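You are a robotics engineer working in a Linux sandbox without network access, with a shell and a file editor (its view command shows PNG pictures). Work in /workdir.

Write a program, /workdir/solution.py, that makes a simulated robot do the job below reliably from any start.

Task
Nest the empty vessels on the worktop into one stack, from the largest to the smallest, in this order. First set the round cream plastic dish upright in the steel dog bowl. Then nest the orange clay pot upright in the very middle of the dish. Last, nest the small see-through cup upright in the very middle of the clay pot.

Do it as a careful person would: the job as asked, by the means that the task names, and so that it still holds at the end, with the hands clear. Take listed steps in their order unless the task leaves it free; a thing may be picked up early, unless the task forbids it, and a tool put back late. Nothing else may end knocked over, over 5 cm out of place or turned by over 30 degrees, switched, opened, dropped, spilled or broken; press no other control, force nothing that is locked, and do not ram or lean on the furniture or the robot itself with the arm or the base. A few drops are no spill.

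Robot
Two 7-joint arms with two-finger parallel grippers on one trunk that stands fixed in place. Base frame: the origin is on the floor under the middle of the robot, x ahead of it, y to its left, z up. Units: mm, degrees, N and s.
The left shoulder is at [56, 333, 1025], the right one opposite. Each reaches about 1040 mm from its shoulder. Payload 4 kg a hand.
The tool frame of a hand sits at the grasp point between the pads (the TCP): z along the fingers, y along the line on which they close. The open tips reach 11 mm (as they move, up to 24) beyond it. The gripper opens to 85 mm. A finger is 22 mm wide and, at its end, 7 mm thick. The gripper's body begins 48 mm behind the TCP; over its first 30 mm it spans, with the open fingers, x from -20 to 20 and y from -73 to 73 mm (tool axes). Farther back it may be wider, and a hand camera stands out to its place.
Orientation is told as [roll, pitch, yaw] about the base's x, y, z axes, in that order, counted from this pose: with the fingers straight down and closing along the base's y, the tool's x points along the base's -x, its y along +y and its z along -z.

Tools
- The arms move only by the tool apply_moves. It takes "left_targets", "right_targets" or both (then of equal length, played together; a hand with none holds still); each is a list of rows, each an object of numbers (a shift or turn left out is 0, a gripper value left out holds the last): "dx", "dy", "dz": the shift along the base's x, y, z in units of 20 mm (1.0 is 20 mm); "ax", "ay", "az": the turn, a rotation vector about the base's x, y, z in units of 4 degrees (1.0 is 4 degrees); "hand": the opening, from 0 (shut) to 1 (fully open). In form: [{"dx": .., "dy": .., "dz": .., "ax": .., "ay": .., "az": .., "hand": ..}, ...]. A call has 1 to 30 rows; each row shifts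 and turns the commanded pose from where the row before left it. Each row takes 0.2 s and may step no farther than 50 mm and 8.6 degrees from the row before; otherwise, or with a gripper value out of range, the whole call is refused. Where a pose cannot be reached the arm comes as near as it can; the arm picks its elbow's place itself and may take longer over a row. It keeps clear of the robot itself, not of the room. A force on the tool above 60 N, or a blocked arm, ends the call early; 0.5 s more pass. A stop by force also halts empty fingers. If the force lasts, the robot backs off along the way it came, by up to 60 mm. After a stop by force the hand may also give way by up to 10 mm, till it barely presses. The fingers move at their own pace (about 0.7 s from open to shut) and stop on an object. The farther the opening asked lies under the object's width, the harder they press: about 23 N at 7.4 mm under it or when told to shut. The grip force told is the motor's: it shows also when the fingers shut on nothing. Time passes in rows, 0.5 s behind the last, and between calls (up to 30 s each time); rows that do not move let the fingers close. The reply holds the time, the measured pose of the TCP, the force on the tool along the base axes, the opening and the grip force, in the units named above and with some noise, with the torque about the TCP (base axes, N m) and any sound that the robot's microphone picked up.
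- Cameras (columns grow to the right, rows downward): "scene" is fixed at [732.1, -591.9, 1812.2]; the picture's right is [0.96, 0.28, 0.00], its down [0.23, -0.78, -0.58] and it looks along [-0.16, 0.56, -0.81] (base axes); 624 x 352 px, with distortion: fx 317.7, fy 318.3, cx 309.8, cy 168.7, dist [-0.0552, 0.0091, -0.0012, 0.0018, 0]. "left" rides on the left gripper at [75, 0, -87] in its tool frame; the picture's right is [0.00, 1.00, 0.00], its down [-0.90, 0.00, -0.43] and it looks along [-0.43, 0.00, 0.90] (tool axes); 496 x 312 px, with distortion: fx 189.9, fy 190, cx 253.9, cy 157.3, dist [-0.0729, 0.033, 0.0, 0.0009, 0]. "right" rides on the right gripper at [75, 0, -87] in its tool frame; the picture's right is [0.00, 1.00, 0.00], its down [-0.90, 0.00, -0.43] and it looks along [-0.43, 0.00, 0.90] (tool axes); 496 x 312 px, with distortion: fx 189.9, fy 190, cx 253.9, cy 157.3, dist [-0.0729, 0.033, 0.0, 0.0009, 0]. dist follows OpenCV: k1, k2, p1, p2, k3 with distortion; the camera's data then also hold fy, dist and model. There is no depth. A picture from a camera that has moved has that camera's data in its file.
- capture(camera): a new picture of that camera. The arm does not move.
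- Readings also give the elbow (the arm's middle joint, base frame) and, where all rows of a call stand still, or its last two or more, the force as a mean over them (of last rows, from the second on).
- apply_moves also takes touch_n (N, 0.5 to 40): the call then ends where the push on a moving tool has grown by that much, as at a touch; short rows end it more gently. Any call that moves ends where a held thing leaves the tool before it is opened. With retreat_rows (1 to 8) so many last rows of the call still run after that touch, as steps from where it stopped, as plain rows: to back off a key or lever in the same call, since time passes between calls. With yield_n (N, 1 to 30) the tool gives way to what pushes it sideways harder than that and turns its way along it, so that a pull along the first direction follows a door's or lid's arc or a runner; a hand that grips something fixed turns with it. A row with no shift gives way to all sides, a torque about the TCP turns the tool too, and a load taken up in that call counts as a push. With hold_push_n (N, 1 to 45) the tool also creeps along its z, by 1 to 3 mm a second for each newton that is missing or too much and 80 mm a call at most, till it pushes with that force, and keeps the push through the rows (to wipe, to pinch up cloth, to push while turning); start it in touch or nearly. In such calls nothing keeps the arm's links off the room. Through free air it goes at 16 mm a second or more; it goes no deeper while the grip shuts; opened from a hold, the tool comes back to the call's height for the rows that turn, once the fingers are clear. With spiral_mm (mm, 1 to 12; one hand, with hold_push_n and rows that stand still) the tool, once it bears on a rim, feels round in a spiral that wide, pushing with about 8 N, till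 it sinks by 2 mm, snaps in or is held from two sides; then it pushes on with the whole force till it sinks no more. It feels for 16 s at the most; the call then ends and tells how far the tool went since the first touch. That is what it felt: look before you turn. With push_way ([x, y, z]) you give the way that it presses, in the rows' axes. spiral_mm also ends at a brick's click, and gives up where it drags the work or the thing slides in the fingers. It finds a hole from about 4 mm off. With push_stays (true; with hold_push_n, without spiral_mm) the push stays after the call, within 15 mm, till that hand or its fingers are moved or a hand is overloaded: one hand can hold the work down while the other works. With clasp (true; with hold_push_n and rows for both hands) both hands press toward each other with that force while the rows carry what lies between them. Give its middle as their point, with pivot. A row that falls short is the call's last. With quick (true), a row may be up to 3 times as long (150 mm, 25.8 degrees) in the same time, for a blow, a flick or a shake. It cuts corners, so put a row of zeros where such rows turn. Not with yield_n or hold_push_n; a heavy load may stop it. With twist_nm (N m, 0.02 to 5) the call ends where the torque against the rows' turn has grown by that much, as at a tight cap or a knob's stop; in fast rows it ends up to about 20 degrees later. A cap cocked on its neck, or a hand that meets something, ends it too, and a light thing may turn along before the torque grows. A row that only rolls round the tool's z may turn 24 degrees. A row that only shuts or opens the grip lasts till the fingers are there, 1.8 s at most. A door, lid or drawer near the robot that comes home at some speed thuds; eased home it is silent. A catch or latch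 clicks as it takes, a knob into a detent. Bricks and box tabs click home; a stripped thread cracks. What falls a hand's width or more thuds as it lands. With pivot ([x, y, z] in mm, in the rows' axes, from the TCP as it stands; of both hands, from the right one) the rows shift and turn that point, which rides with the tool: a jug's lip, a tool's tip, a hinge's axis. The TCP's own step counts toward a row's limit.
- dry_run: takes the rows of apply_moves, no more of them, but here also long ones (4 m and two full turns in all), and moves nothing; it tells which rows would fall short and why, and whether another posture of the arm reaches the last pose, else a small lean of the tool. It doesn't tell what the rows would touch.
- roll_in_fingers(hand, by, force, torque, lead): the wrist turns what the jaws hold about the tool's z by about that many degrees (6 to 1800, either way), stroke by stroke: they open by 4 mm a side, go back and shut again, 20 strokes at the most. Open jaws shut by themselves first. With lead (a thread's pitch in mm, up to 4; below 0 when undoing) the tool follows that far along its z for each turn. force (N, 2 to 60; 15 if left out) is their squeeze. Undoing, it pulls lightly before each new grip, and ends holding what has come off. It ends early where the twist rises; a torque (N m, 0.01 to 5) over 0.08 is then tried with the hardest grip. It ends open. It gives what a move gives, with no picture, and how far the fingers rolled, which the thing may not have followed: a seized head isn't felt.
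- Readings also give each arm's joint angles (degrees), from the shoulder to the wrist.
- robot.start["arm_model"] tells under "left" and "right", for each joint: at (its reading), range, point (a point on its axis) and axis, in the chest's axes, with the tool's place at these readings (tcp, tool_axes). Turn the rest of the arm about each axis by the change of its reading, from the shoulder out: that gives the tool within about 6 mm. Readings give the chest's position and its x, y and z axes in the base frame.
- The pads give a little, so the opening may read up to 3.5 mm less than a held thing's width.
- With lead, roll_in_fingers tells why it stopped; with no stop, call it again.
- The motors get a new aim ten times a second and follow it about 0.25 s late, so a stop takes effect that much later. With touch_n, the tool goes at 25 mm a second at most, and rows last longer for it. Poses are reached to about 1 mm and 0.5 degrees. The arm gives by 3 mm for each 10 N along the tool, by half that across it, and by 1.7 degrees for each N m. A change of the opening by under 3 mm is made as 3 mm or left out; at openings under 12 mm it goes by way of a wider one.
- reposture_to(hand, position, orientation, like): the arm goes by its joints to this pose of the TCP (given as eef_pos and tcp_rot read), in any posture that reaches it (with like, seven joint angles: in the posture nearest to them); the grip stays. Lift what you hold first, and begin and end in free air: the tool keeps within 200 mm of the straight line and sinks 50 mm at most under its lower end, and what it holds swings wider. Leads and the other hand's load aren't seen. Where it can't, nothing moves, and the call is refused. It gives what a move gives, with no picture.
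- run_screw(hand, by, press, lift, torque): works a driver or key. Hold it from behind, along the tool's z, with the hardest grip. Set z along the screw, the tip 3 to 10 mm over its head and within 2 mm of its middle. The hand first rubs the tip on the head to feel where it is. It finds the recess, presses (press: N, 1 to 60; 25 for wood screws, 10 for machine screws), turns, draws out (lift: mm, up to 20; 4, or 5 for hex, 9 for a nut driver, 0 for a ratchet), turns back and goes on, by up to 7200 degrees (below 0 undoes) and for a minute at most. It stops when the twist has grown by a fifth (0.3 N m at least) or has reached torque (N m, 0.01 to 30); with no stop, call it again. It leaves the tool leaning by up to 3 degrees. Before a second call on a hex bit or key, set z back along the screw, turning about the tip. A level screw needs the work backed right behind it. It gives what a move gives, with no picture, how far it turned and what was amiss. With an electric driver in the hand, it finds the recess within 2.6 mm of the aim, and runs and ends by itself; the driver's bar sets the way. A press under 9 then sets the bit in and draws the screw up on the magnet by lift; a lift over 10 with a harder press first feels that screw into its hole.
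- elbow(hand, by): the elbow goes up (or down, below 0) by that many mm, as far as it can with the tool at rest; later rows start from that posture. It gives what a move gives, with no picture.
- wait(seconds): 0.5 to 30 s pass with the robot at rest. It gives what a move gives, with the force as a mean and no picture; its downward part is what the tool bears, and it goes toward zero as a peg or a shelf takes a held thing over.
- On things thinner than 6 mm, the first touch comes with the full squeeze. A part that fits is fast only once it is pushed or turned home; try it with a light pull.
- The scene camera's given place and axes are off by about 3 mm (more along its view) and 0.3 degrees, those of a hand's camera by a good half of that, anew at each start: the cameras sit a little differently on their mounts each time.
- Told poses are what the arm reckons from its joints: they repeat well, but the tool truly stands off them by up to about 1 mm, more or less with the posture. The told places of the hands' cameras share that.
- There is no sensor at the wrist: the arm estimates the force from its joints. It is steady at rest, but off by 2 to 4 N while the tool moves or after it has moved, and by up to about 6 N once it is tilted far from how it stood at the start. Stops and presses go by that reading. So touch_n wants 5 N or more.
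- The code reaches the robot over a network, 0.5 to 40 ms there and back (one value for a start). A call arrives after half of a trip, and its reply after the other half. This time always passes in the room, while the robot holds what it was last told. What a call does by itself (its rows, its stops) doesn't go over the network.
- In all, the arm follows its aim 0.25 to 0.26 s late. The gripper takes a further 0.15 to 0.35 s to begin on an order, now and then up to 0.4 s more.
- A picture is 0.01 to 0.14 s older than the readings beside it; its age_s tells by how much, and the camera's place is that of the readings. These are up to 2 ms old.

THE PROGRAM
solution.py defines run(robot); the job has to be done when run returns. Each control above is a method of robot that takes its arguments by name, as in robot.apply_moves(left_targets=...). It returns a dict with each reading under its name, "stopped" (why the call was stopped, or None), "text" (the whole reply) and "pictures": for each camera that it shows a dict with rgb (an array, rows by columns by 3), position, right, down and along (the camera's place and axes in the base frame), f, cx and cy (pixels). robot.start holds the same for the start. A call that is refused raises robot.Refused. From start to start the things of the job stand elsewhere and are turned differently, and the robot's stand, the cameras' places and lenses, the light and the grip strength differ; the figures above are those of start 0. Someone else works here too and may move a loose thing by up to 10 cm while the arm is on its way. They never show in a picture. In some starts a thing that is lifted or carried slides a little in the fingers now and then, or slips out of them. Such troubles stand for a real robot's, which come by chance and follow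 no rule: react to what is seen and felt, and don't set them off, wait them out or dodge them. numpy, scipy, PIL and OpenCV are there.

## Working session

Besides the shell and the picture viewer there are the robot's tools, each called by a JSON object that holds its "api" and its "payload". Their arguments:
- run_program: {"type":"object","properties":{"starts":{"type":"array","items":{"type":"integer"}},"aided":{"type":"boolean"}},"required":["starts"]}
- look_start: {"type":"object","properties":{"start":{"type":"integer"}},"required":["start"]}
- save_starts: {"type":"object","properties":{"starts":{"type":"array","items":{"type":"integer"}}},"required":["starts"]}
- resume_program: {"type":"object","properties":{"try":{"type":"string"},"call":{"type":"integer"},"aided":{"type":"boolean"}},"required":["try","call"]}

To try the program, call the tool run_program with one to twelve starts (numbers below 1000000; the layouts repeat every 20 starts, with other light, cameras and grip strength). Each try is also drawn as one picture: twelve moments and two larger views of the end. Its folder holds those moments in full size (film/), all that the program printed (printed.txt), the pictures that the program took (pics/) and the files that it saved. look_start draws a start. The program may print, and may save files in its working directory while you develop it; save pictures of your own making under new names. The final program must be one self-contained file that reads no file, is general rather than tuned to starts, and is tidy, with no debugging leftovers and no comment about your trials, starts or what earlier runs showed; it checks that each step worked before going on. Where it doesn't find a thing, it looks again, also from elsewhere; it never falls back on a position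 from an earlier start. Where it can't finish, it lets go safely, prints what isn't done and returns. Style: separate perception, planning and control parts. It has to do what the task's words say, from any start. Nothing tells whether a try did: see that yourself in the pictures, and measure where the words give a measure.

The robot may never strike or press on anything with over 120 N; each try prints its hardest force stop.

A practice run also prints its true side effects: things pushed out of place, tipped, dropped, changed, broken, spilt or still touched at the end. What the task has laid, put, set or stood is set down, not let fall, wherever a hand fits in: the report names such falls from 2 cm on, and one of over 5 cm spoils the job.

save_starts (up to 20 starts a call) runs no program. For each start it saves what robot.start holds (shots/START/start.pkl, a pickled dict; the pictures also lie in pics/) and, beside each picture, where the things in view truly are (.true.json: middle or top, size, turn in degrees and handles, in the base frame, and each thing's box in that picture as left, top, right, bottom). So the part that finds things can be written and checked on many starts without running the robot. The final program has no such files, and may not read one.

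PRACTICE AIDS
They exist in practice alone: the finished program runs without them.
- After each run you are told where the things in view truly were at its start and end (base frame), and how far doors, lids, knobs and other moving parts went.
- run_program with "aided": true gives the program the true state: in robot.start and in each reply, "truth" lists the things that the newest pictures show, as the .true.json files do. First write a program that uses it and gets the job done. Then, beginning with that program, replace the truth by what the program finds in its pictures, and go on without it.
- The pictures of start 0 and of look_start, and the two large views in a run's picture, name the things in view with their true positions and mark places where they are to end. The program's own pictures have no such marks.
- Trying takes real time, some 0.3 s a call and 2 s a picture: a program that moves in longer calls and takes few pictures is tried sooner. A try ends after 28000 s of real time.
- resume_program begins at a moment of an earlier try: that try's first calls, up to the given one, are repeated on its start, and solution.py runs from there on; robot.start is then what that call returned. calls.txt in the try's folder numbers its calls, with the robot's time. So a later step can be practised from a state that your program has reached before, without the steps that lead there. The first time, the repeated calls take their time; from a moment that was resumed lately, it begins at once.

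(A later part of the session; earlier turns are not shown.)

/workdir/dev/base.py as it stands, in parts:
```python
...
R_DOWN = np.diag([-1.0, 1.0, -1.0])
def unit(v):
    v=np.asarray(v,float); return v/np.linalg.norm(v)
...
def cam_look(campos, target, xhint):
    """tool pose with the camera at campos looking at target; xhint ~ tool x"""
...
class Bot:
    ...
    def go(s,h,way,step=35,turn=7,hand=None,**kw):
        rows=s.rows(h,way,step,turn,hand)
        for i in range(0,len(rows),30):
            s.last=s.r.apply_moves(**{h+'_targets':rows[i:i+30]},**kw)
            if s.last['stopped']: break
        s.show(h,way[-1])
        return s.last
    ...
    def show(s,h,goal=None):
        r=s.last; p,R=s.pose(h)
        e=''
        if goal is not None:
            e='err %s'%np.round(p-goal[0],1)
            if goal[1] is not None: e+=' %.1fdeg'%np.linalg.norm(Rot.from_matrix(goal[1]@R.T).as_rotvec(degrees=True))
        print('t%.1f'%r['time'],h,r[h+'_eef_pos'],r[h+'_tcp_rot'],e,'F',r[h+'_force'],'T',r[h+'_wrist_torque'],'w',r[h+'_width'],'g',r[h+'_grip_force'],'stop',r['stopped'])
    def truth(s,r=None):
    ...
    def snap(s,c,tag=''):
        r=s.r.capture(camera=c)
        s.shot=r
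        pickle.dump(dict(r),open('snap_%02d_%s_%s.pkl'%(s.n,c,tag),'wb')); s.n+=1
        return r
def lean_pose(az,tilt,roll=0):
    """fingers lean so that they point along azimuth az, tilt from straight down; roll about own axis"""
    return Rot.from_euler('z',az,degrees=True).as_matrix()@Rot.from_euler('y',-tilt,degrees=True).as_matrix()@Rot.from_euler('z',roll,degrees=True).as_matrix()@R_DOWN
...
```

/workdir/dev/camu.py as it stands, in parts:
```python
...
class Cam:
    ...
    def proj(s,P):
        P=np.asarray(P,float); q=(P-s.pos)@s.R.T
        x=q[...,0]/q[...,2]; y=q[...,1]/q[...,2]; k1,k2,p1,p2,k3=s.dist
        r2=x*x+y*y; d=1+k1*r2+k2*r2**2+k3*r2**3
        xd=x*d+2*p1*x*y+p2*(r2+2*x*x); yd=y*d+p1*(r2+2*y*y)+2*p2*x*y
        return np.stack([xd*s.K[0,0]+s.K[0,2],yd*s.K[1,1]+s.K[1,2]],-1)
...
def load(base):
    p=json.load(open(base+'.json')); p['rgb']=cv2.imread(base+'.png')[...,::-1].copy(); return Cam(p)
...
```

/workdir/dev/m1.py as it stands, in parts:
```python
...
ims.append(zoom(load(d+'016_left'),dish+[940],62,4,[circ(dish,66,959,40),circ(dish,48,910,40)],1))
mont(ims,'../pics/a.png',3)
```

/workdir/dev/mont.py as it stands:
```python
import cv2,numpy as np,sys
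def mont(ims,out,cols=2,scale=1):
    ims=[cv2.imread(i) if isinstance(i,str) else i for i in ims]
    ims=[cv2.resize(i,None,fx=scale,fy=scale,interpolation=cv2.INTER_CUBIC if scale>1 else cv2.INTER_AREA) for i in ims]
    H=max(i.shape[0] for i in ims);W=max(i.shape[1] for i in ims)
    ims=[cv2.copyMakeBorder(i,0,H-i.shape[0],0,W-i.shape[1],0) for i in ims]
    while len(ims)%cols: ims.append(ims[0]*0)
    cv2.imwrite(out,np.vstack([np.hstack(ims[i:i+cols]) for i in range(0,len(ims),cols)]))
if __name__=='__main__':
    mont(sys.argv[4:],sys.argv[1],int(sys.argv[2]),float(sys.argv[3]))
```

{"api": "run_program", "payload": {"starts": [0], "aided": true}}

```text
start 0: the program ran to its end; ended at 94 s after 45 calls; force stops 0; side effects: none; picture: runs/005_start0/film.png
truly, at the start (base frame, mm): soaking dish middle [795.0, 275.0, 934.0], turned -90.0 degrees; dog bowl middle [654.0, -279.0, 937.0], turned 101.0 degrees; clay pot middle [501.0, 206.0, 950.0], turned 62.0 degrees; dosing cup middle [619.0, 22.0, 939.0], turned -47.0 degrees; iron plug middle [674.0, 301.0, 925.0], turned -140.0 degrees; washer programme dial middle [405.0, -106.0, 809.0], turned to 0.0 degrees (shut 0.0, open 315.0); soap drawer middle [482.0, 257.0, 790.0], slid to 0.0 (shut 0.0, open 190.0); washer temperature key middle [403.0, 126.0, 790.0], slid to -0.0 (shut 0.0, open 2.0); washer start key middle [404.0, -196.0, 796.0], slid to -0.0 (shut 0.0, open 2.0); washer spin key middle [403.0, 91.0, 790.0], slid to -0.0 (shut 0.0, open 2.0); iron cord middle [757.0, 326.0, 991.0]; washer delay key middle [403.0, 0.0, 790.0], slid to -0.0 (shut 0.0, open 2.0); washer extra rinse key middle [403.0, 48.0, 790.0], slid to -0.0 (shut 0.0, open 2.0)
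truly, at the end (base frame, mm): soaking dish middle [795.0, 275.0, 934.0], turned -90.0 degrees; dog bowl middle [654.0, -279.0, 937.0], turned 101.0 degrees; clay pot middle [503.0, 202.0, 950.0], turned 71.0 degrees; dosing cup middle [628.0, 0.0, 939.0], turned -46.0 degrees; iron plug middle [674.0, 301.0, 925.0], turned -140.0 degrees; soap drawer middle [482.0, 257.0, 790.0], slid to 0.0 (shut 0.0, open 190.0); iron cord middle [757.0, 326.0, 991.0]; washer programme dial middle [405.0, -106.0, 809.0], turned to 0.0 degrees (shut 0.0, open 315.0); black iron heat dial middle [859.0, 402.0, 1030.0], turned to 0.0 degrees (shut 0.0, open 240.0)
truly, parts that move: washer programme dial turns from 0 (shut) to 315 (open) degrees: 0 at the start, 0 to 0 on the way, 0 at the end; soap drawer slides from 0 (shut) to 190 (open) mm: 0 at the start, 0 to 0 on the way, 0 at the end; washer temperature key slides from 0 (shut) to 2 (open) mm: -0 at the start, -0 to -0 on the way, -0 at the end; washer start key slides from 0 (shut) to 2 (open) mm: -0 at the start, -0 to -0 on the way, -0 at the end; washer spin key slides from 0 (shut) to 2 (open) mm: -0 at the start, -0 to -0 on the way, -0 at the end; washer delay key slides from 0 (shut) to 2 (open) mm: -0 at the start, -0 to -0 on the way, -0 at the end; washer extra rinse key slides from 0 (shut) to 2 (open) mm: -0 at the start, -0 to -0 on the way, -0 at the end; washer spur switch turns from -10 (shut) to 10 (open) degrees: 10 at the start, 10 to 10 on the way, 10 at the end
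 -0.16] w 20.0 g 0.1 stop None
   truth dosing cup ([628.0, 0.0, 939.0], 0, -46.0, [910.0, 968.0])
t44.7 left [450.7, 330.1, 1249.5] [0.1, -0.1, 0.0] err [ 0.7  0.1 -0.5] 0.1deg F [-0.4, -0.6, 0.3] T [0.13, -0.21, 0.08] w 85.2 g 0.0 stop None
t46.4 right [473.8, 174.1, 1074.6] [0.1, -19.9, 50.0] err [-0.8 -0.4  0.7] 0.1deg F [1.0, -2.0, -0.8] T [0.1, 0.09, 0.08] w 30.0 g 0.1 stop None
t51.1 right [497.4, 201.1, 978.6] [0.2, -19.8, 50.0] err [ 0.8  0.4 -1.3] 0.3deg F [-1.1, -2.3, 1.9] T [0.2, -0.16, -0.01] w 30.0 g 0.2 stop None
t52.4 right [497.4, 201.4, 980.2] [0.4, -19.8, 49.9]  F [-1.0, 0.0, 1.2] T [0.17, -0.23, -0.16] w 42.4 g 0.1 stop None
t58.1 right [497.1, 201.3, 980.3] [0.3, -20.1, 49.9]  F [-0.3, -1.7, 2.9] T [0.13, 0.12, 0.01] w 42.8 g 0.0 stop None
t63.9 right [497.2, 201.2, 980.2] [0.4, -20.0, 49.8]  F [0.5, -2.1, 2.7] T [0.21, 0.16, 0.05] w 42.8 g 0.0 stop None
t69.6 right [497.3, 201.1, 980.2] [0.6, -19.9, 49.8]  F [0.3, -2.2, 3.4] T [0.25, 0.16, 0.07] w 43.2 g 0.1 stop None
t75.4 right [497.1, 201.1, 980.3] [0.4, -19.9, 49.8]  F [0.3, -2.3, 2.5] T [0.47, -0.05, -0.02] w 43.2 g 0.0 stop None
t81.1 right [496.7, 200.9, 980.5] [0.3, -20.1, 49.8]  F [-0.4, -2.6, 2.3] T [0.34, 0.05, -0.07] w 43.2 g 0.1 stop None
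   truth clay pot ([500.0, 205.0, 951.0], 1, 64.0, [909.0, 993.0])
t82.3 right [496.5, 200.7, 1008.1] [-0.1, -19.8, 50.0] err [-0.1 -0.  -1.8] 0.2deg F [-0.9, -1.8, -2.0] T [0.26, 0.01, -0.01] w 50.8 g 0.0 stop None
   truth clay pot ([502.0, 201.0, 978.0], 4, 67.0, [935.0, 1021.0])
t83.8 right [497.3, 200.2, 1008.4] [0.1, -19.8, 50.0] err [ 0.7 -0.5 -1.5] 0.2deg F [-1.1, -2.4, -1.1] T [0.24, -0.21, 0.04] w 50.8 g 0.1 stop None
t89.5 right [497.1, 200.5, 1009.7] [-0.2, -20.2, 50.1]  F [-0.5, -2.3, -0.5] T [0.21, -0.19, 0.01] w 50.8 g 0.1 stop None
   truth clay pot ([502.0, 200.0, 979.0], 4, 67.0, [936.0, 1023.0])
t91.6 right [496.8, 201.4, 982.7] [0.2, -19.8, 50.0] err [0.2 0.7 7.8] 0.3deg F [-0.5, -2.3, 2.9] T [0.16, 0.0, -0.04] w 50.8 g 0.0 stop stopped in row 1 (right hand): the force on the tool changed by as much as was asked; the commanded pose now lies on the row's line, as far along as the tool got
t93.2 right [496.9, 201.3, 982.9] [0.2, -19.8, 49.9]  F [-0.9, -1.1, 2.2] T [0.12, -0.07, -0.22] w 29.6 g 0.1 stop None
t94.3 right [474.9, 174.3, 1073.4] [0.0, -20.1, 50.0] err [ 0.3 -0.2 -0.5] 0.1deg F [-0.2, -0.6, -0.3] T [0.06, -0.11, -0.07] w 29.6 g 0.0 stop None
   truth clay pot ([503.0, 202.0, 950.0], 0, 71.0, [910.0, 991.0])
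```

```bash
cd /workdir; head -22 runs/005_start0/printed.txt | cut -c1-220; ls runs/005_start0/*.pkl; python3 dev/mont.py pics/a.png 3 1 $(ls runs/005_start0/pics/*.png | grep -v 000_ | grep -v scene | head -12)
```

```text
t2.0 left [473.7, 181.2, 1173.4] [-5.3, -17.9, -32.0] err [-119.1   77.5   22.5] 44.3deg F [1.3, -0.7, 0.0] T [0.19, 0.04, -0.18] w 85.2 g 0.0 stop stopped in row 7 (left hand): the arm was blocked; the commanded pose is
t3.6 left [476.5, 173.6, 1172.4] [-3.7, -19.5, -34.9] err [-116.3   69.9   96.5] 41.6deg F [1.6, -0.1, 1.0] T [0.14, 0.21, -0.14] w 85.2 g 0.1 stop stopped in row 2 (left hand): the arm was blocked (upper arm on somethin
t6.0 right [591.6, 5.8, 1061.2] [0.1, -14.9, 30.1] err [ 0.1 -0.3 -0.3] 0.2deg F [-1.8, -2.1, 0.0] T [0.16, -0.19, 0.07] w 19.6 g 0.0 stop None
t10.6 right [613.4, 18.8, 964.3] [0.1, -15.0, 30.0] err [-0.5 -0.3 -0.6] 0.1deg F [0.2, -0.2, 4.5] T [-0.01, -0.05, 0.0] w 19.6 g 0.1 stop None
t12.0 right [613.4, 19.3, 965.2] [0.2, -15.1, 30.0]  F [1.3, 0.5, 4.8] T [-0.11, 0.22, -0.02] w 26.8 g 0.1 stop None
t13.6 right [613.3, 19.3, 965.0] [0.0, -15.0, 30.0]  F [-0.5, 0.6, 5.1] T [-0.14, -0.13, 0.05] w 31.2 g 0.1 stop None
t19.3 right [613.2, 19.2, 964.9] [0.1, -15.0, 29.9]  F [-0.7, 0.2, 5.7] T [-0.15, -0.13, 0.06] w 32.0 g 0.0 stop None
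t25.1 right [613.3, 19.2, 965.0] [0.1, -15.0, 29.9]  F [-0.4, 0.3, 2.9] T [-0.14, -0.06, 0.03] w 35.2 g 0.1 stop None
t30.8 right [613.3, 19.2, 964.9] [0.1, -15.0, 29.9]  F [-0.4, 0.0, 2.6] T [-0.12, -0.06, 0.04] w 42.0 g 0.0 stop None
t33.3 right [613.2, 19.1, 966.7] [0.1, -15.0, 30.0]  F [-0.9, -0.9, 5.4] T [0.35, 0.19, 0.15] w 46.4 g 0.2 stop None
   truth dosing cup ([618.0, 15.0, 940.0], 2, -39.0, [909.0, 971.0])
t34.7 right [613.8, 18.7, 1003.1] [-0.3, -14.8, 30.1] err [-0.1 -0.4 -1.8] 0.4deg F [0.4, -1.1, -1.0] T [0.1, 0.02, -0.03] w 50.4 g 0.1 stop None
   truth dosing cup ([621.0, 7.0, 939.0], 0, -39.0, [910.0, 968.0])
t36.1 right [614.1, 19.5, 1004.6] [0.1, -15.1, 29.9] err [ 0.2  0.4 -0.3] 0.2deg F [-1.4, -3.1, 0.4] T [0.37, -0.29, 0.12] w 50.4 g 0.0 stop None
t37.7 right [614.3, 19.4, 1004.4] [0.1, -15.2, 29.9]  F [-1.2, -3.7, 0.4] T [0.55, -0.34, -0.06] w 85.2 g 0.1 stop None
   truth dosing cup ([621.0, 7.0, 939.0], 0, -39.0, [910.0, 968.0])
t39.7 right [614.6, 19.1, 980.6] [0.0, -15.2, 29.9] err [ 0.7  0.  20.7] 0.2deg F [-0.8, -1.8, 1.7] T [-0.05, -0.07, 0.12] w 85.2 g 0.0 stop stopped in row 2 (right hand): the force on the tool changed by as much as was 
t41.4 right [614.1, 19.1, 980.8] [0.1, -15.3, 30.1]  F [0.6, -1.3, 0.2] T [0.08, 0.12, 0.11] w 20.0 g 0.2 stop None
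t42.6 right [592.0, 6.3, 1061.2] [-0.3, -14.9, 29.9] err [ 0.5  0.2 -0.3] 0.4deg F [1.3, -1.7, -1.8] T [0.28, 0.07, -0.16] w 20.0 g 0.1 stop None
   truth dosing cup ([628.0, 0.0, 939.0], 0, -46.0, [910.0, 968.0])
t44.7 left [450.7, 330.1, 1249.5] [0.1, -0.1, 0.0] err [ 0.7  0.1 -0.5] 0.1deg F [-0.4, -0.6, 0.3] T [0.13, -0.21, 0.08] w 85.2 g 0.0 stop None
t46.4 right [473.8, 174.1, 1074.6] [0.1, -19.9, 50.0] err [-0.8 -0.4  0.7] 0.1deg F [1.0, -2.0, -0.8] T [0.1, 0.09, 0.08] w 30.0 g 0.1 stop None
runs/005_start0/snap_00_right_pre.pkl
runs/005_start0/snap_01_right_in.pkl
runs/005_start0/snap_02_left_in.pkl
runs/005_start0/snap_03_left_grip.pkl
runs/005_start0/snap_04_left_up.pkl
runs/005_start0/snap_05_right_up.pkl
runs/005_start0/snap_06_left_up85.pkl
runs/005_start0/snap_07_right_down.pkl
runs/005_start0/snap_08_right_pre.pkl
runs/005_start0/snap_09_right_grip.pkl
runs/005_start0/snap_10_right_up.pkl
runs/005_start0/snap_11_scene_.pkl
runs/005_start0/snap_12_right_up85.pkl
runs/005_start0/snap_13_right_down.pkl
```

View /workdir/pics/a.png

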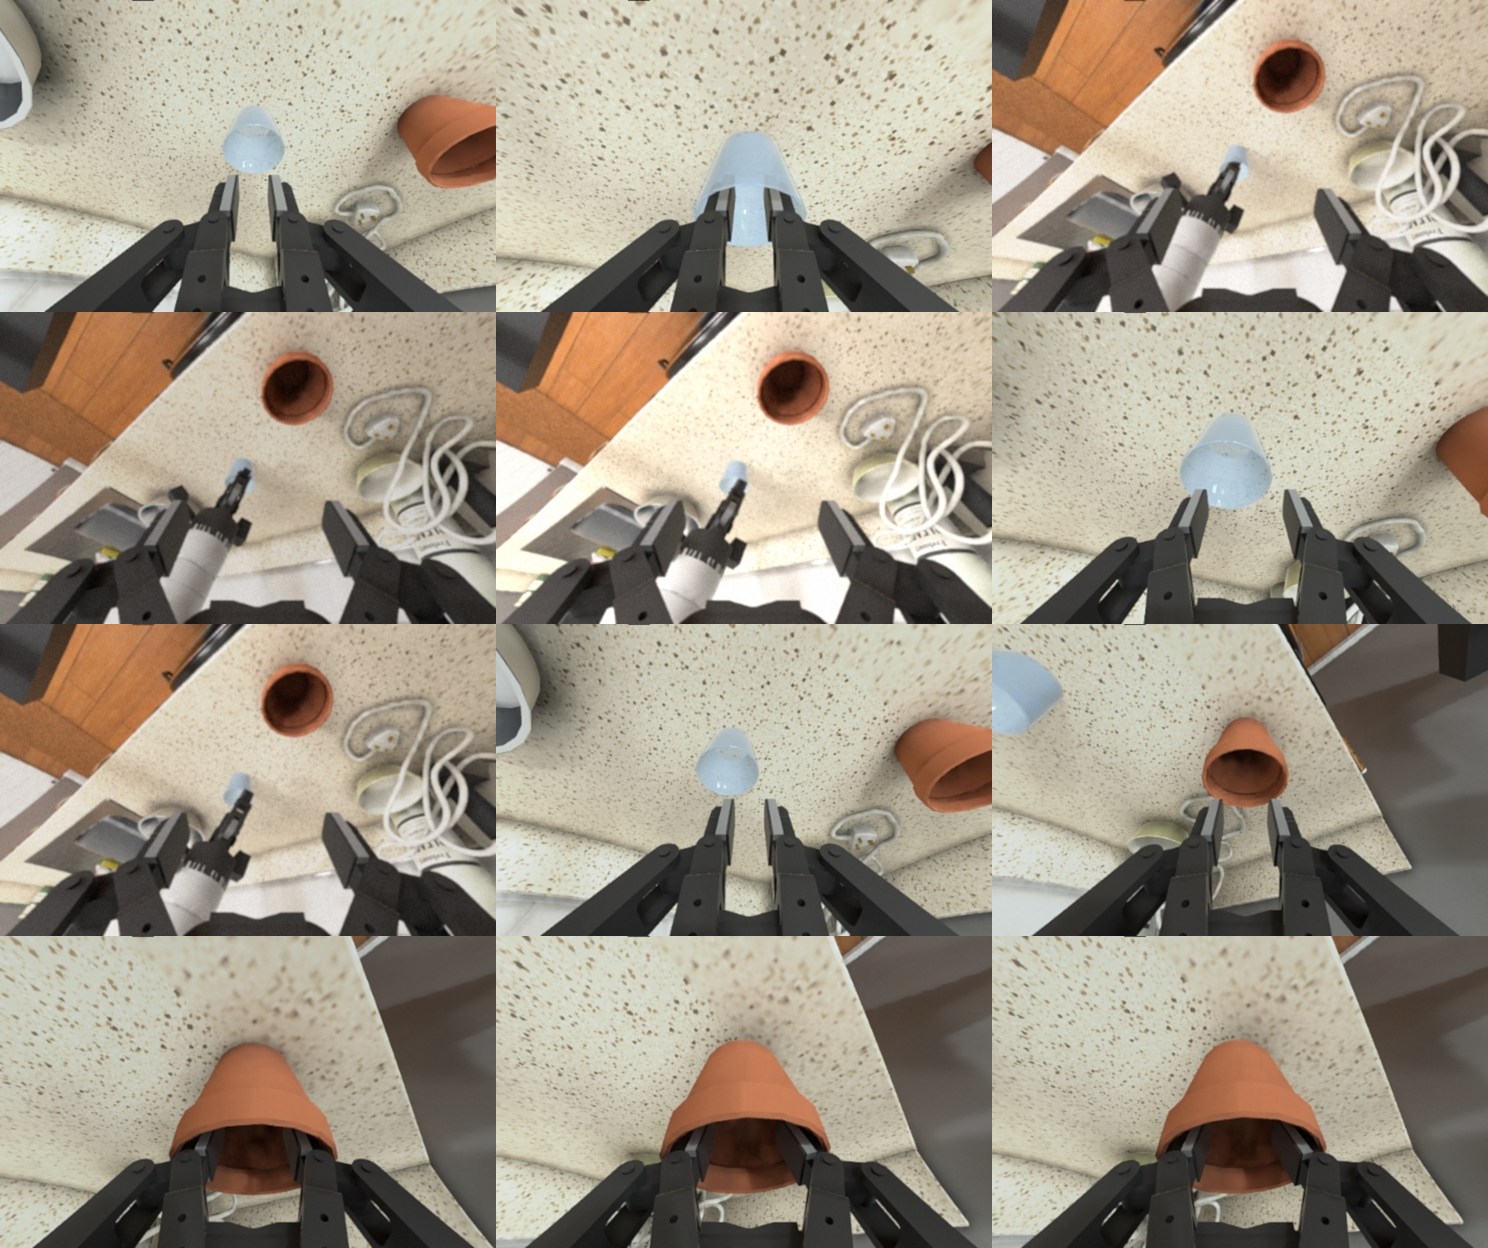

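```bash
cd /workdir/dev; cat > m2.py <<'E'
from camu import *; from mont import mont
import sys
def ortho(c,z,x0,x1,y0,y1,k=1.0):
    X,Y=np.meshgrid(np.arange(x1,x0,-1/k),np.arange(y1,y0,-1/k),indexing='ij')
    uv=c.proj(np.stack([X,Y,np.full_like(X,z)],-1)).astype(np.float32)
    im=cv2.remap(c.rgb[...,::-1].copy(),uv[...,0],uv[...,1],cv2.INTER_CUBIC)
    for x in range(int(np.ceil(x0/100))*100,x1,100):
        cv2.line(im,(0,int((x1-x)*k)),(15,int((x1-x)*k)),(0,0,255));cv2.putText(im,str(x),(17,int((x1-x)*k)+4),0,.4,(0,0,255))
    for y in range(int(np.ceil(y0/100))*100,y1,100):
        cv2.line(im,(int((y1-y)*k),0),(int((y1-y)*k),15),(0,0,255));cv2.putText(im,str(y),(int((y1-y)*k)-12,27),0,.4,(0,0,255))
    return im
if __name__=='__main__':
  ims=[ortho(load(f'../shots/{s}/pics/000_scene'),910,250,1100,-600,650,.6) for s in (0,10)]
  mont(ims,'../pics/a.png',2)
  for s in range(20):
    d=pickle.load(open(f'../shots/{s}/start.pkl','rb')); print(s,d['left_elbow'],d['left_joint angles'],d['right_elbow'],d['right_joint angles'])
E
python3 m2.py; grep -o "stopped in.*" ../runs/005_start0/printed.txt | head -2
```

```text
0 [134.0, 439.1, 1425.0] [-50.8, 19.0, -90.2, 77.5, 19.6, 101.9, 144.9] [124.0, -297.0, 1438.9] [31.7, 9.9, -6.2, 66.1, 1.1, 104.1, 142.3]
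1 [88.1, 319.1, 1444.9] [31.3, 4.0, -1.2, 77.4, 0.1, 98.6, 147.5] [103.1, -315.8, 1442.9] [25.3, 6.2, -9.6, 70.0, 1.1, 103.9, 145.4]
2 [59.1, 383.7, 1442.1] [80.7, -7.9, 46.5, 82.2, 5.9, 103.1, 146.9] [139.0, -271.0, 1434.0] [40.0, 13.6, -0.3, 65.9, 0.1, 100.5, 139.7]
3 [44.0, 378.0, 1443.0] [64.5, -7.4, 34.3, 73.0, 4.5, 113.0, 151.4] [124.9, -287.9, 1438.0] [37.2, 10.6, -0.8, 69.7, 0.1, 99.7, 142.0]
4 [57.0, 341.0, 1445.0] [45.7, -1.6, 17.8, 76.0, 0.5, 105.6, 152.3] [121.9, -292.0, 1439.0] [36.1, 10.0, -1.6, 70.4, 0.4, 99.5, 142.4]
5 [86.9, 316.9, 1444.1] [36.0, 4.0, 5.1, 70.0, -0.4, 106.0, 148.9] [78.0, -326.0, 1444.9] [28.7, 2.5, -2.6, 79.1, 0.2, 98.5, 149.0]
6 [61.9, 335.1, 1445.8] [34.1, -0.3, 6.0, 76.8, 0.0, 103.5, 151.7] [88.1, -318.9, 1444.9] [32.6, 4.0, 0.2, 77.4, 0.1, 98.6, 147.7]
7 [84.1, 327.0, 1444.9] [21.0, 3.4, -10.5, 70.8, 0.6, 105.9, 148.6] [98.0, -317.9, 1444.1] [25.5, 5.5, -8.4, 70.4, 0.8, 104.1, 146.3]
8 [102.1, 350.0, 1443.0] [-17.2, 6.8, -37.5, 75.8, 4.2, 98.7, 160.5] [91.2, -316.1, 1444.0] [32.5, 4.6, -0.5, 76.8, 0.0, 98.7, 147.0]
9 [61.1, 336.0, 1446.1] [26.9, -0.2, -1.8, 81.8, 0.0, 98.4, 151.3] [95.1, -313.9, 1444.0] [32.8, 5.2, -0.6, 76.2, -0.1, 98.7, 146.5]
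10 [69.0, 331.9, 1445.0] [21.0, 1.2, -9.0, 80.4, 0.2, 98.4, 150.0] [86.0, -319.8, 1445.0] [31.7, 3.7, -0.4, 77.8, 0.1, 98.6, 147.9]
11 [126.0, 452.0, 1422.0] [-56.5, 20.1, -96.0, 79.1, 20.4, 102.3, 144.7] [145.9, -265.2, 1432.0] [39.9, 14.9, -1.9, 64.2, 0.5, 101.0, 138.3]
12 [97.0, 316.1, 1443.9] [29.0, 5.5, -5.3, 75.9, 0.6, 98.8, 146.0] [101.9, -310.0, 1443.0] [31.9, 6.4, -2.3, 70.2, 0.2, 103.6, 146.0]
13 [112.1, 360.0, 1440.9] [-22.5, 8.7, -46.5, 74.8, 6.4, 99.1, 157.3] [140.1, -275.0, 1434.1] [37.5, 13.4, -3.6, 66.2, 1.1, 100.6, 139.4]
14 [70.0, 332.2, 1444.9] [24.2, 1.2, -4.2, 69.2, 0.1, 109.6, 151.6] [94.0, -315.1, 1444.1] [31.4, 5.1, -2.1, 76.2, 0.2, 98.7, 146.6]
15 [71.9, 329.9, 1445.0] [29.4, 1.4, -0.3, 75.9, 0.0, 102.8, 150.5] [139.9, -275.9, 1434.0] [37.4, 13.3, -3.7, 66.2, 0.9, 100.4, 139.2]
16 [84.0, 325.9, 1445.1] [22.1, 3.4, -10.0, 73.6, 0.5, 103.0, 148.1] [118.0, -295.0, 1439.9] [35.3, 9.2, -1.6, 71.4, 0.2, 99.4, 143.1]
17 [78.9, 398.0, 1439.8] [-64.6, 10.3, -87.6, 80.2, 10.5, 99.2, 158.7] [138.9, -275.9, 1434.9] [37.4, 13.2, -3.6, 66.4, 0.8, 100.4, 139.3]
18 [58.9, 338.9, 1446.0] [45.6, -1.3, 18.7, 69.8, 0.4, 111.5, 153.4] [123.1, -291.0, 1439.0] [36.2, 10.2, -1.6, 70.2, 0.3, 99.6, 142.2]
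19 [57.9, 340.1, 1445.1] [43.9, -1.5, 17.0, 70.2, 0.5, 111.1, 153.4] [114.2, -298.0, 1441.2] [35.3, 8.6, -1.1, 72.2, 0.2, 99.3, 143.6]
stopped in row 7 (left hand): the arm was blocked; the commanded pose is now the measured one
stopped in row 2 (left hand): the arm was blocked (upper arm on something outside); the commanded pose is now the measured one
```

View /workdir/pics/a.png

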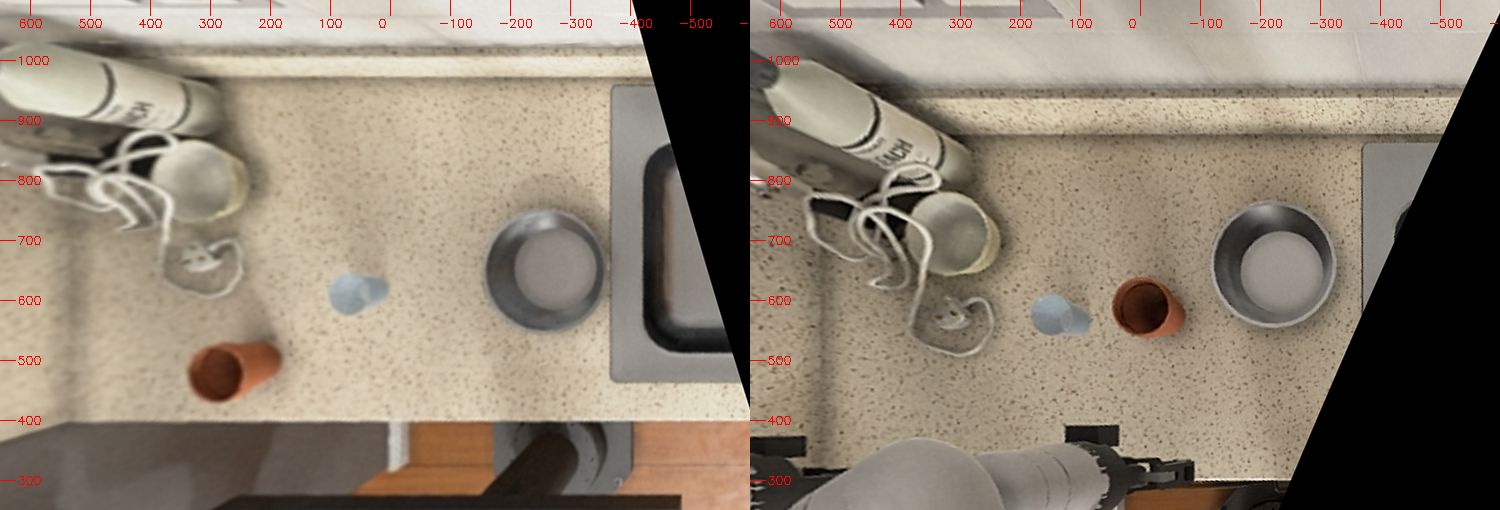

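```bash
cd /workdir/dev; cat > m3.py <<'E'
from camu import *; from mont import mont
from scipy import ndimage as ni
views=[]
def truth(s):
    th={}
    for c in ['left','right','scene']:
        for t in json.load(open(f'../shots/{s}/pics/000_{c}.true.json'))['things']: th[t['name']]=t
    return th
for s in range(20):
    c=load(f'../shots/{s}/pics/000_scene'); views.append((c,np.array(truth(s)['soaking dish']['centre'][:2]+[910]),1.3,1))
for n in ['013','016','018']: views.append((load('../runs/004_start0/pics/%s_left'%n),np.array([795,275,910]),3,3))
views.append((load('../runs/005_start0/pics/'+sorted(__import__('os').listdir('../runs/005_start0/pics'))[10][:-5]),np.array([795,275,910]),3,3)) if 0 else 0
views.append((Cam(pickle.load(open('../runs/005_start0/snap_03_left_grip.pkl','rb'))['pictures']['left']),np.array([795,275,910]),2.5,4))
xs=np.arange(-200,120,3.);ys=np.arange(-90,170,3.);zs=np.arange(15,200,3.)
G=np.stack(np.meshgrid(xs,ys,zs,indexing='ij'),-1)
S=np.zeros(G.shape[:3]);W=0
for c,o,sg,w in views:
    b=c.rgb[...,2].astype(float)
    r=ni.gaussian_filter(b,sg*.6)-ni.gaussian_filter(b,sg*2); r=np.clip(r/np.percentile(b,90)/0.06,-.5,1)
    uv=c.proj(G+o); S+=w*ni.map_coordinates(r,[uv[...,1],uv[...,0]],order=1); W+=w
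S/=W
m=S.max(2); z=zs[S.argmax(2)]
np.save('cordS.npy',S)
hsv=np.stack([(z/200*170),np.full_like(z,255),np.clip((m-.35)/.4,0,1)*255],-1).astype(np.uint8)
im=cv2.resize(cv2.cvtColor(hsv,cv2.COLOR_HSV2BGR)[::-1,::-1],None,fx=7,fy=7,interpolation=cv2.INTER_NEAREST)
f=lambda x,y:(int((ys[-1]-y)/3*7+3),int((xs[-1]-x)/3*7+3))
cv2.circle(im,f(0,0),int(66/3*7),(255,255,255))
pk=(S==ni.maximum_filter(S,7))&(S>.55)
for p,sv in zip(G[pk],S[pk]):
    cv2.putText(im,'%d'%p[2],f(p[0],p[1]),0,.4,(255,255,255))
    if np.hypot(p[0],p[1])<130: print(p,round(sv,2))
cv2.imwrite('../pics/a.png',im)
E
python3 m3.py
```

```text
[-128.  -18.   54.] 0.68
[-116.   27.   27.] 0.71
[-116.   48.   15.] 0.62
[-101.   -6.   15.] 0.79
[-98.  36. 102.] 0.57
[-95.  51.  90.] 0.6
[-80.  30.  60.] 0.75
[-68.  21.  72.] 0.77
[-68.  51.  90.] 0.73
[-65.  72.  72.] 0.73
[-65.  93.  57.] 0.72
[-62. -18.  48.] 0.64
[-62. -12. 138.] 0.56
[-62.   0. 120.] 0.57
[-62.   6.  48.] 0.69
[-56.   0.  87.] 0.79
[-50.  39.  45.] 0.58
[-50.  63.  87.] 0.81
[-50.  84.  30.] 0.68
[-47. -51.  51.] 0.73
[-44.  75.  42.] 0.67
[-41.  60. 105.] 0.81
[-41.  93.  78.] 0.79
[-41. 123.  54.] 0.72
[-35. -66. 138.] 0.72
[-35.  54.  75.] 0.76
[-29. -27. 183.] 0.57
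[-29. -24. 111.] 0.84
[-29.   0. 168.] 0.66
[-26.  54. 129.] 0.86
[-17. -87. 195.] 0.55
[-17.  42. 102.] 0.83
[-17.  78. 117.] 0.78
[-14. -27. 138.] 0.84
[-14.  -9. 117.] 0.57
[ -8. -18.  96.] 0.72
[ -8. -12. 171.] 0.63
[ -8.  39. 114.] 0.81
[ -8. 123.  42.] 0.62
[ -5. -12. 153.] 0.89
[-5. 72. 84.] 0.82
[-5. 99. 63.] 0.72
[ -5. 123. 135.] 0.56
[ -2. -45. 171.] 0.59
[ -2. -12.  18.] 0.61
[ -2.   6. 132.] 0.64
[ -2. 120.  87.] 0.57
[  1.  39. 141.] 0.95
[  7. -81.  72.] 0.55
[ 7. 45. 54.] 0.97
[  7.  63. 180.] 0.89
[  7. 102. 165.] 0.64
[ 10.  45. 168.] 0.82
[ 19.  45. 105.] 0.81
[19. 60. 93.] 0.67
[22. 96. 18.] 0.57
[ 25.  -9. 144.] 0.79
[ 28. -66. 117.] 0.61
[ 28. -45. 171.] 0.77
[ 28.  93. 189.] 0.56
[34. 30. 54.] 1.0
[ 34.  69. 102.] 0.62
[ 37.  27. 120.] 0.73
[37. 42. 45.] 1.0
[ 46. -69. 117.] 0.61
[ 46. -57. 132.] 0.84
[ 46.  15. 102.] 0.57
[ 49. -69. 105.] 0.63
[ 49. -21. 153.] 0.78
[ 55. -30.  87.] 0.55
[ 58. -36. 153.] 0.78
[58. 24. 36.] 0.99
[ 61. -18. 111.] 0.62
[ 76. -63.  93.] 0.58
[ 76. -45. 117.] 0.69
[ 76. -21.  96.] 0.75
[ 79.  -6. 198.] 0.56
[79.  3. 60.] 0.82
[ 79.   6. 162.] 0.81
[ 82. -69. 126.] 0.57
[82. 18. 78.] 0.88
[ 82.  27. 144.] 0.76
[ 82.  36. 198.] 0.73
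[82. 39. 51.] 0.67
[ 82.  48. 105.] 0.58
[85. 42. 72.] 0.87
[ 85.  45. 174.] 0.9
[ 85.  57. 135.] 0.75
[ 85.  57. 198.] 0.65
[ 88. -42. 108.] 0.68
[88. 84. 81.] 0.6
[ 91. -18.  93.] 0.73
[91. 87. 60.] 0.56
[ 94.  63. 156.] 0.7
[ 97. -69.  99.] 0.56
[ 97.  -9. 111.] 0.76
[100.  60.  42.] 0.62
[103.  -3. 153.] 0.95
[106. -66. 123.] 0.59
[109. -39.  75.] 0.75
[109. -12.  93.] 0.69
[109.   9.  69.] 0.82
[112. -36. 153.] 0.56
[112.  -9. 129.] 0.59
[112.   0.  45.] 0.9
[112.  18. 132.] 0.76
```

View /workdir/pics/a.png

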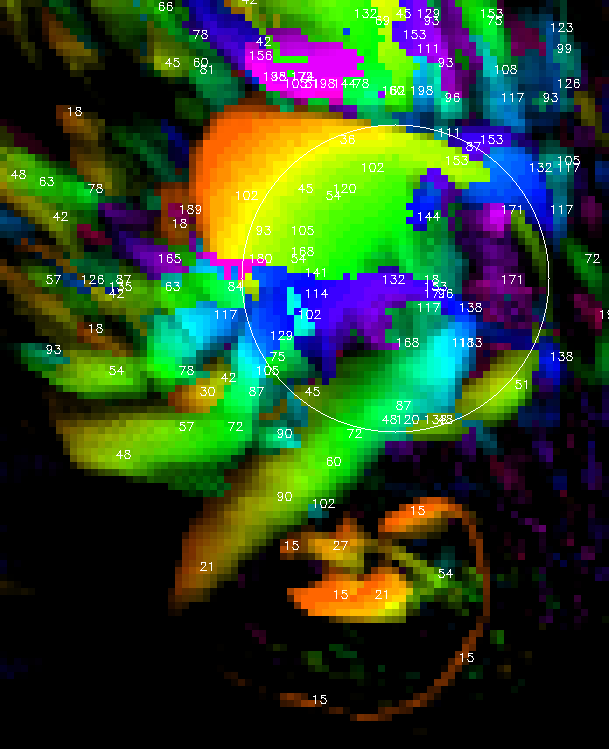

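```bash
cd /workdir; python3 - <<'E'
s=open('dev/base.py').read()
s=s.replace("""'F',r[h+'_force'],'T',r[h+'_wrist_torque'],'w',r[h+'_width'],'g',r[h+'_grip_force'],'stop',r['stopped'])""","""'F',r[h+'_force'],'w',r[h+'_width'],'g',r[h+'_grip_force'],'E',r[h+'_elbow'],'J',[round(j) for j in r[h+'_joint angles']],r['stopped'] or '',[ (k,v) for k,v in r.items() if 'short' in k or 'sound' in k or 'heard' in k] or '')""")
open('dev/base.py','w').write(s)
E
cat > dev/e3.py <<'E'
def run(robot):
    b=Bot(robot)
    T=b.truth()
    dish=np.array(T['soaking dish']['centre']); dish[2]=910
    b.go('right',[([361,-330,1200],R_DOWN)])
    h='left'
    for off in [[-280,60,250],[-260,-40,160],[-200,-200,200],[-130,-100,380],[-90,-40,400]]:
        d=unit([off[0],off[1],0])
        p,R=cam_look(dish+off,dish+[0,0,70],d-[0,0,1])
        b.go(h,[(p,R)]); b.snap(h,'cord')
    b.go(h,[([400,250,1200],R_DOWN)])
    h='right'
    for off in [[-120,-300,260],[0,-300,220],[70,-290,240]]:
        d=unit([off[0],off[1],0])
        p,R=cam_look(dish+off,dish+[0,0,70],d-[0,0,1])
        b.go(h,[(p,R)]); b.snap(h,'cord')
    R=lean_pose(70,90)
    b.go(h,[([520,-100,1150],lean_pose(70,50)),([520,0,1080],R)],hand=0.2)
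    p,Q=cam_look(np.array([500,-60,1330.]),[500,-60,1000],[-1,0.5,0])
    b.go('left',[([400,250,1260],R_DOWN),(p,Q)])
    b.snap('left','hand'); pickle.dump(b.last,open('hand0.pkl','wb'))
    b.go(h,[([520,0,1080],lean_pose(70,90,90))],hand=0.2)
    b.snap('left','hand'); pickle.dump(b.last,open('hand1.pkl','wb'))
    b.go(h,[([520,0,1080],lean_pose(70,90,180))],hand=0.5)
    b.snap('left','hand'); pickle.dump(b.last,open('hand2.pkl','wb'))
    b.go(h,[([500,-60,1170],lean_pose(70,90,180))],hand=0.5)
    b.snap('left','hand'); pickle.dump(b.last,open('hand3.pkl','wb'))
E
cat dev/base.py dev/e3.py > solution.py
```

```text
(no output)
```

{"api": "run_program", "payload": {"starts": [19], "aided": true}}

```text
start 19: the program ran to its end; ended at 29 s after 27 calls; force stops 0; side effects: none; picture: runs/006_start19/film.png
truly, at the start (base frame, mm): soaking dish middle [695.0, 275.0, 934.0], turned -90.0 degrees; dog bowl middle [630.0, -279.0, 937.0], turned -154.0 degrees; clay pot middle [348.0, 88.0, 950.0], turned -33.0 degrees; dosing cup middle [663.0, 57.0, 939.0], turned -46.0 degrees; washer programme dial middle [305.0, -106.0, 809.0], turned to 0.0 degrees (shut 0.0, open 315.0); washer start key middle [304.0, -196.0, 796.0], slid to -0.0 (shut 0.0, open 2.0); washer delay key middle [303.0, 0.0, 790.0], slid to -0.0 (shut 0.0, open 2.0); washer extra rinse key middle [303.0, 48.0, 790.0], slid to -0.0 (shut 0.0, open 2.0); iron plug middle [574.0, 301.0, 925.0], turned -140.0 degrees; washer spin key middle [303.0, 91.0, 790.0], slid to -0.0 (shut 0.0, open 2.0); iron cord middle [657.0, 326.0, 991.0]
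truly, at the end (base frame, mm): soaking dish middle [695.0, 275.0, 934.0], turned -90.0 degrees; dog bowl middle [630.0, -279.0, 937.0], turned -154.0 degrees; clay pot middle [348.0, 88.0, 950.0], turned -33.0 degrees; dosing cup middle [663.0, 57.0, 939.0], turned -46.0 degrees; iron plug middle [574.0, 301.0, 925.0], turned -140.0 degrees; iron cord middle [657.0, 326.0, 991.0]; washer spur switch middle [879.0, 26.0, 1240.0], turned to 10.0 degrees (shut -10.0, open 10.0); bleach cap middle [818.0, 312.0, 1178.0], turned -66.0 degrees; bleach bottle middle [818.0, 312.0, 1047.0], turned -66.0 degrees
truly, parts that move: washer programme dial turns from 0 (shut) to 315 (open) degrees: 0 at the start, 0 to 0 on the way, 0 at the end; washer start key slides from 0 (shut) to 2 (open) mm: -0 at the start, -0 to -0 on the way, -0 at the end; washer delay key slides from 0 (shut) to 2 (open) mm: -0 at the start, -0 to -0 on the way, -0 at the end; washer extra rinse key slides from 0 (shut) to 2 (open) mm: -0 at the start, -0 to -0 on the way, -0 at the end; washer spin key slides from 0 (shut) to 2 (open) mm: -0 at the start, -0 to -0 on the way, -0 at the end; black iron heat dial turns from 0 (shut) to 240 (open) degrees: 0 at the start, 0 to 0 on the way, 0 at the end; soap drawer slides from 0 (shut) to 190 (open) mm: 0 at the start, 0 to 0 on the way, 0 at the end; washer temperature key slides from 0 (shut) to 2 (open) mm: -0 at the start, -0 to -0 on the way, -0 at the end
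w 85.1 g 0.1 E [63.1, 437.9, 1431.9] J [86, -16, 73, 103, 18, 50, 175]  
t7.4 left [548.8, 251.7, 1063.3] [0.5, -45.8, 8.6] err [ 0.5 -0.7  0.6] 0.4deg F [-3.1, -0.7, -0.7] w 85.1 g 0.0 E [76.1, 300.0, 1443.9] J [75, 4, 56, 120, 47, 24, 113]  
t9.1 left [575.2, 155.6, 1091.5] [-0.5, -39.8, 45.1] err [0.1 0.5 0.3] 0.4deg F [-0.4, -1.0, -0.6] w 85.1 g 0.1 E [143.9, 127.0, 1384.0] J [70, 31, 50, 79, 16, 66, 104]  
t11.5 left [621.5, 215.3, 1192.0] [0.3, -6.7, 38.2] err [ -5.8  -7.6 -14.2] 4.4deg F [-0.7, 0.0, -1.2] w 85.1 g 0.0 E [331.9, 247.9, 1335.0] J [18, 42, 21, 17, -11, 118, 134]  
t12.5 left [622.2, 216.5, 1192.4] [0.2, -6.7, 37.7] err [-38.2 -43.1 -20.1] 20.7deg F [0.4, -1.4, 0.5] w 85.1 g 0.1 E [334.9, 260.9, 1336.0] J [15, 42, 6, 16, 2, 117, 132]  
t14.7 left [400.1, 250.5, 1200.4] [-0.1, 0.3, -0.1] err [0.1 0.5 0.4] 0.3deg F [0.4, -1.4, -0.4] w 85.1 g 0.0 E [103.9, 328.0, 1442.9] J [10, 6, -4, 72, 0, 102, 167]  
t18.4 right [593.0, 41.1, 1144.3] [2.0, -31.6, 61.2] err [-23.2 -36.8   4.4] 6.6deg F [0.4, 0.5, -0.2] w 85.1 g 0.0 E [422.0, -350.9, 1239.0] J [175, -60, 68, 60, 72, 90, 175]  
t19.2 right [593.8, 41.5, 1143.5] [2.0, -31.6, 61.3] err [-101.2  -46.1   36. ] 28.3deg F [-0.1, 1.7, -0.2] w 85.1 g 0.1 E [422.0, -350.0, 1238.0] J [175, -60, 69, 60, 72, 90, 175]  
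t19.9 right [594.0, 41.9, 1142.9] [1.9, -31.7, 61.8] err [-144.9  -51.2   21.5] 40.9deg F [0.0, 1.4, 0.4] w 85.1 g 0.1 E [424.0, -349.2, 1234.9] J [176, -61, 68, 60, 73, 90, 176]  
t22.6 right [519.4, -30.3, 1102.9] [-5.0, -77.6, 74.8] err [ -0.6 -30.3  22.9] 12.4deg F [0.5, 2.5, 1.2] w 17.6 g 0.0 E [409.2, -560.0, 974.2] J [146, -98, 51, 120, 98, 53, 163] stopped in row 11 (right hand): the arm was blocked (upper arm on something outside); the commanded pose is now the measured one 
t23.9 left [417.1, 206.2, 1252.7] [0.5, 3.1, -3.5] err [-109.9  279.7   33.5] 32.0deg F [-2.1, 0.2, 1.7] w 85.1 g 0.1 E [166.1, 302.0, 1431.0] J [18, 15, -2, 50, 0, 118, 164]  
t27.2 right [520.6, -0.1, 1080.6] [-89.3, -0.8, 159.7] err [ 0.6 -0.1  0.6] 1.1deg F [0.5, 3.3, 2.4] w 17.6 g 0.1 E [375.2, -603.1, 1086.9] J [138, -82, 86, 125, 175, 13, 176]  
t28.5 right [520.6, -0.1, 1080.6] [-89.3, -0.8, 159.7] err [ 0.6 -0.1  0.6] 90.8deg F [0.4, 3.2, 2.4] w 42.3 g 0.0 E [374.9, -603.1, 1086.1] J [138, -82, 86, 125, 175, 13, 176]  
t29.2 right [520.5, -1.6, 1083.2] [-89.1, -0.1, 159.7] err [ 20.5  58.4 -86.8] 90.1deg F [1.4, 3.4, 1.2] w 42.3 g 0.1 E [373.1, -604.0, 1092.0] J [137, -82, 86, 125, 174, 13, 176]
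```

```bash
cd /workdir; ls runs/006_start19/*.pkl | xargs -n1 basename | tr '\n' ' '; python3 dev/mont.py pics/a.png 3 1 $(ls runs/006_start19/pics/*.png | grep -v 000_ | sed -n '1p;2p;4p;6p;9p;10p')
```

```text
hand0.pkl hand1.pkl hand2.pkl hand3.pkl snap_00_left_cord.pkl snap_01_left_cord.pkl snap_02_left_cord.pkl snap_03_left_cord.pkl snap_04_left_cord.pkl snap_05_right_cord.pkl snap_06_right_cord.pkl snap_07_right_cord.pkl snap_08_left_hand.pkl snap_09_left_hand.pkl snap_10_left_hand.pkl snap_11_left_hand.pkl 
```

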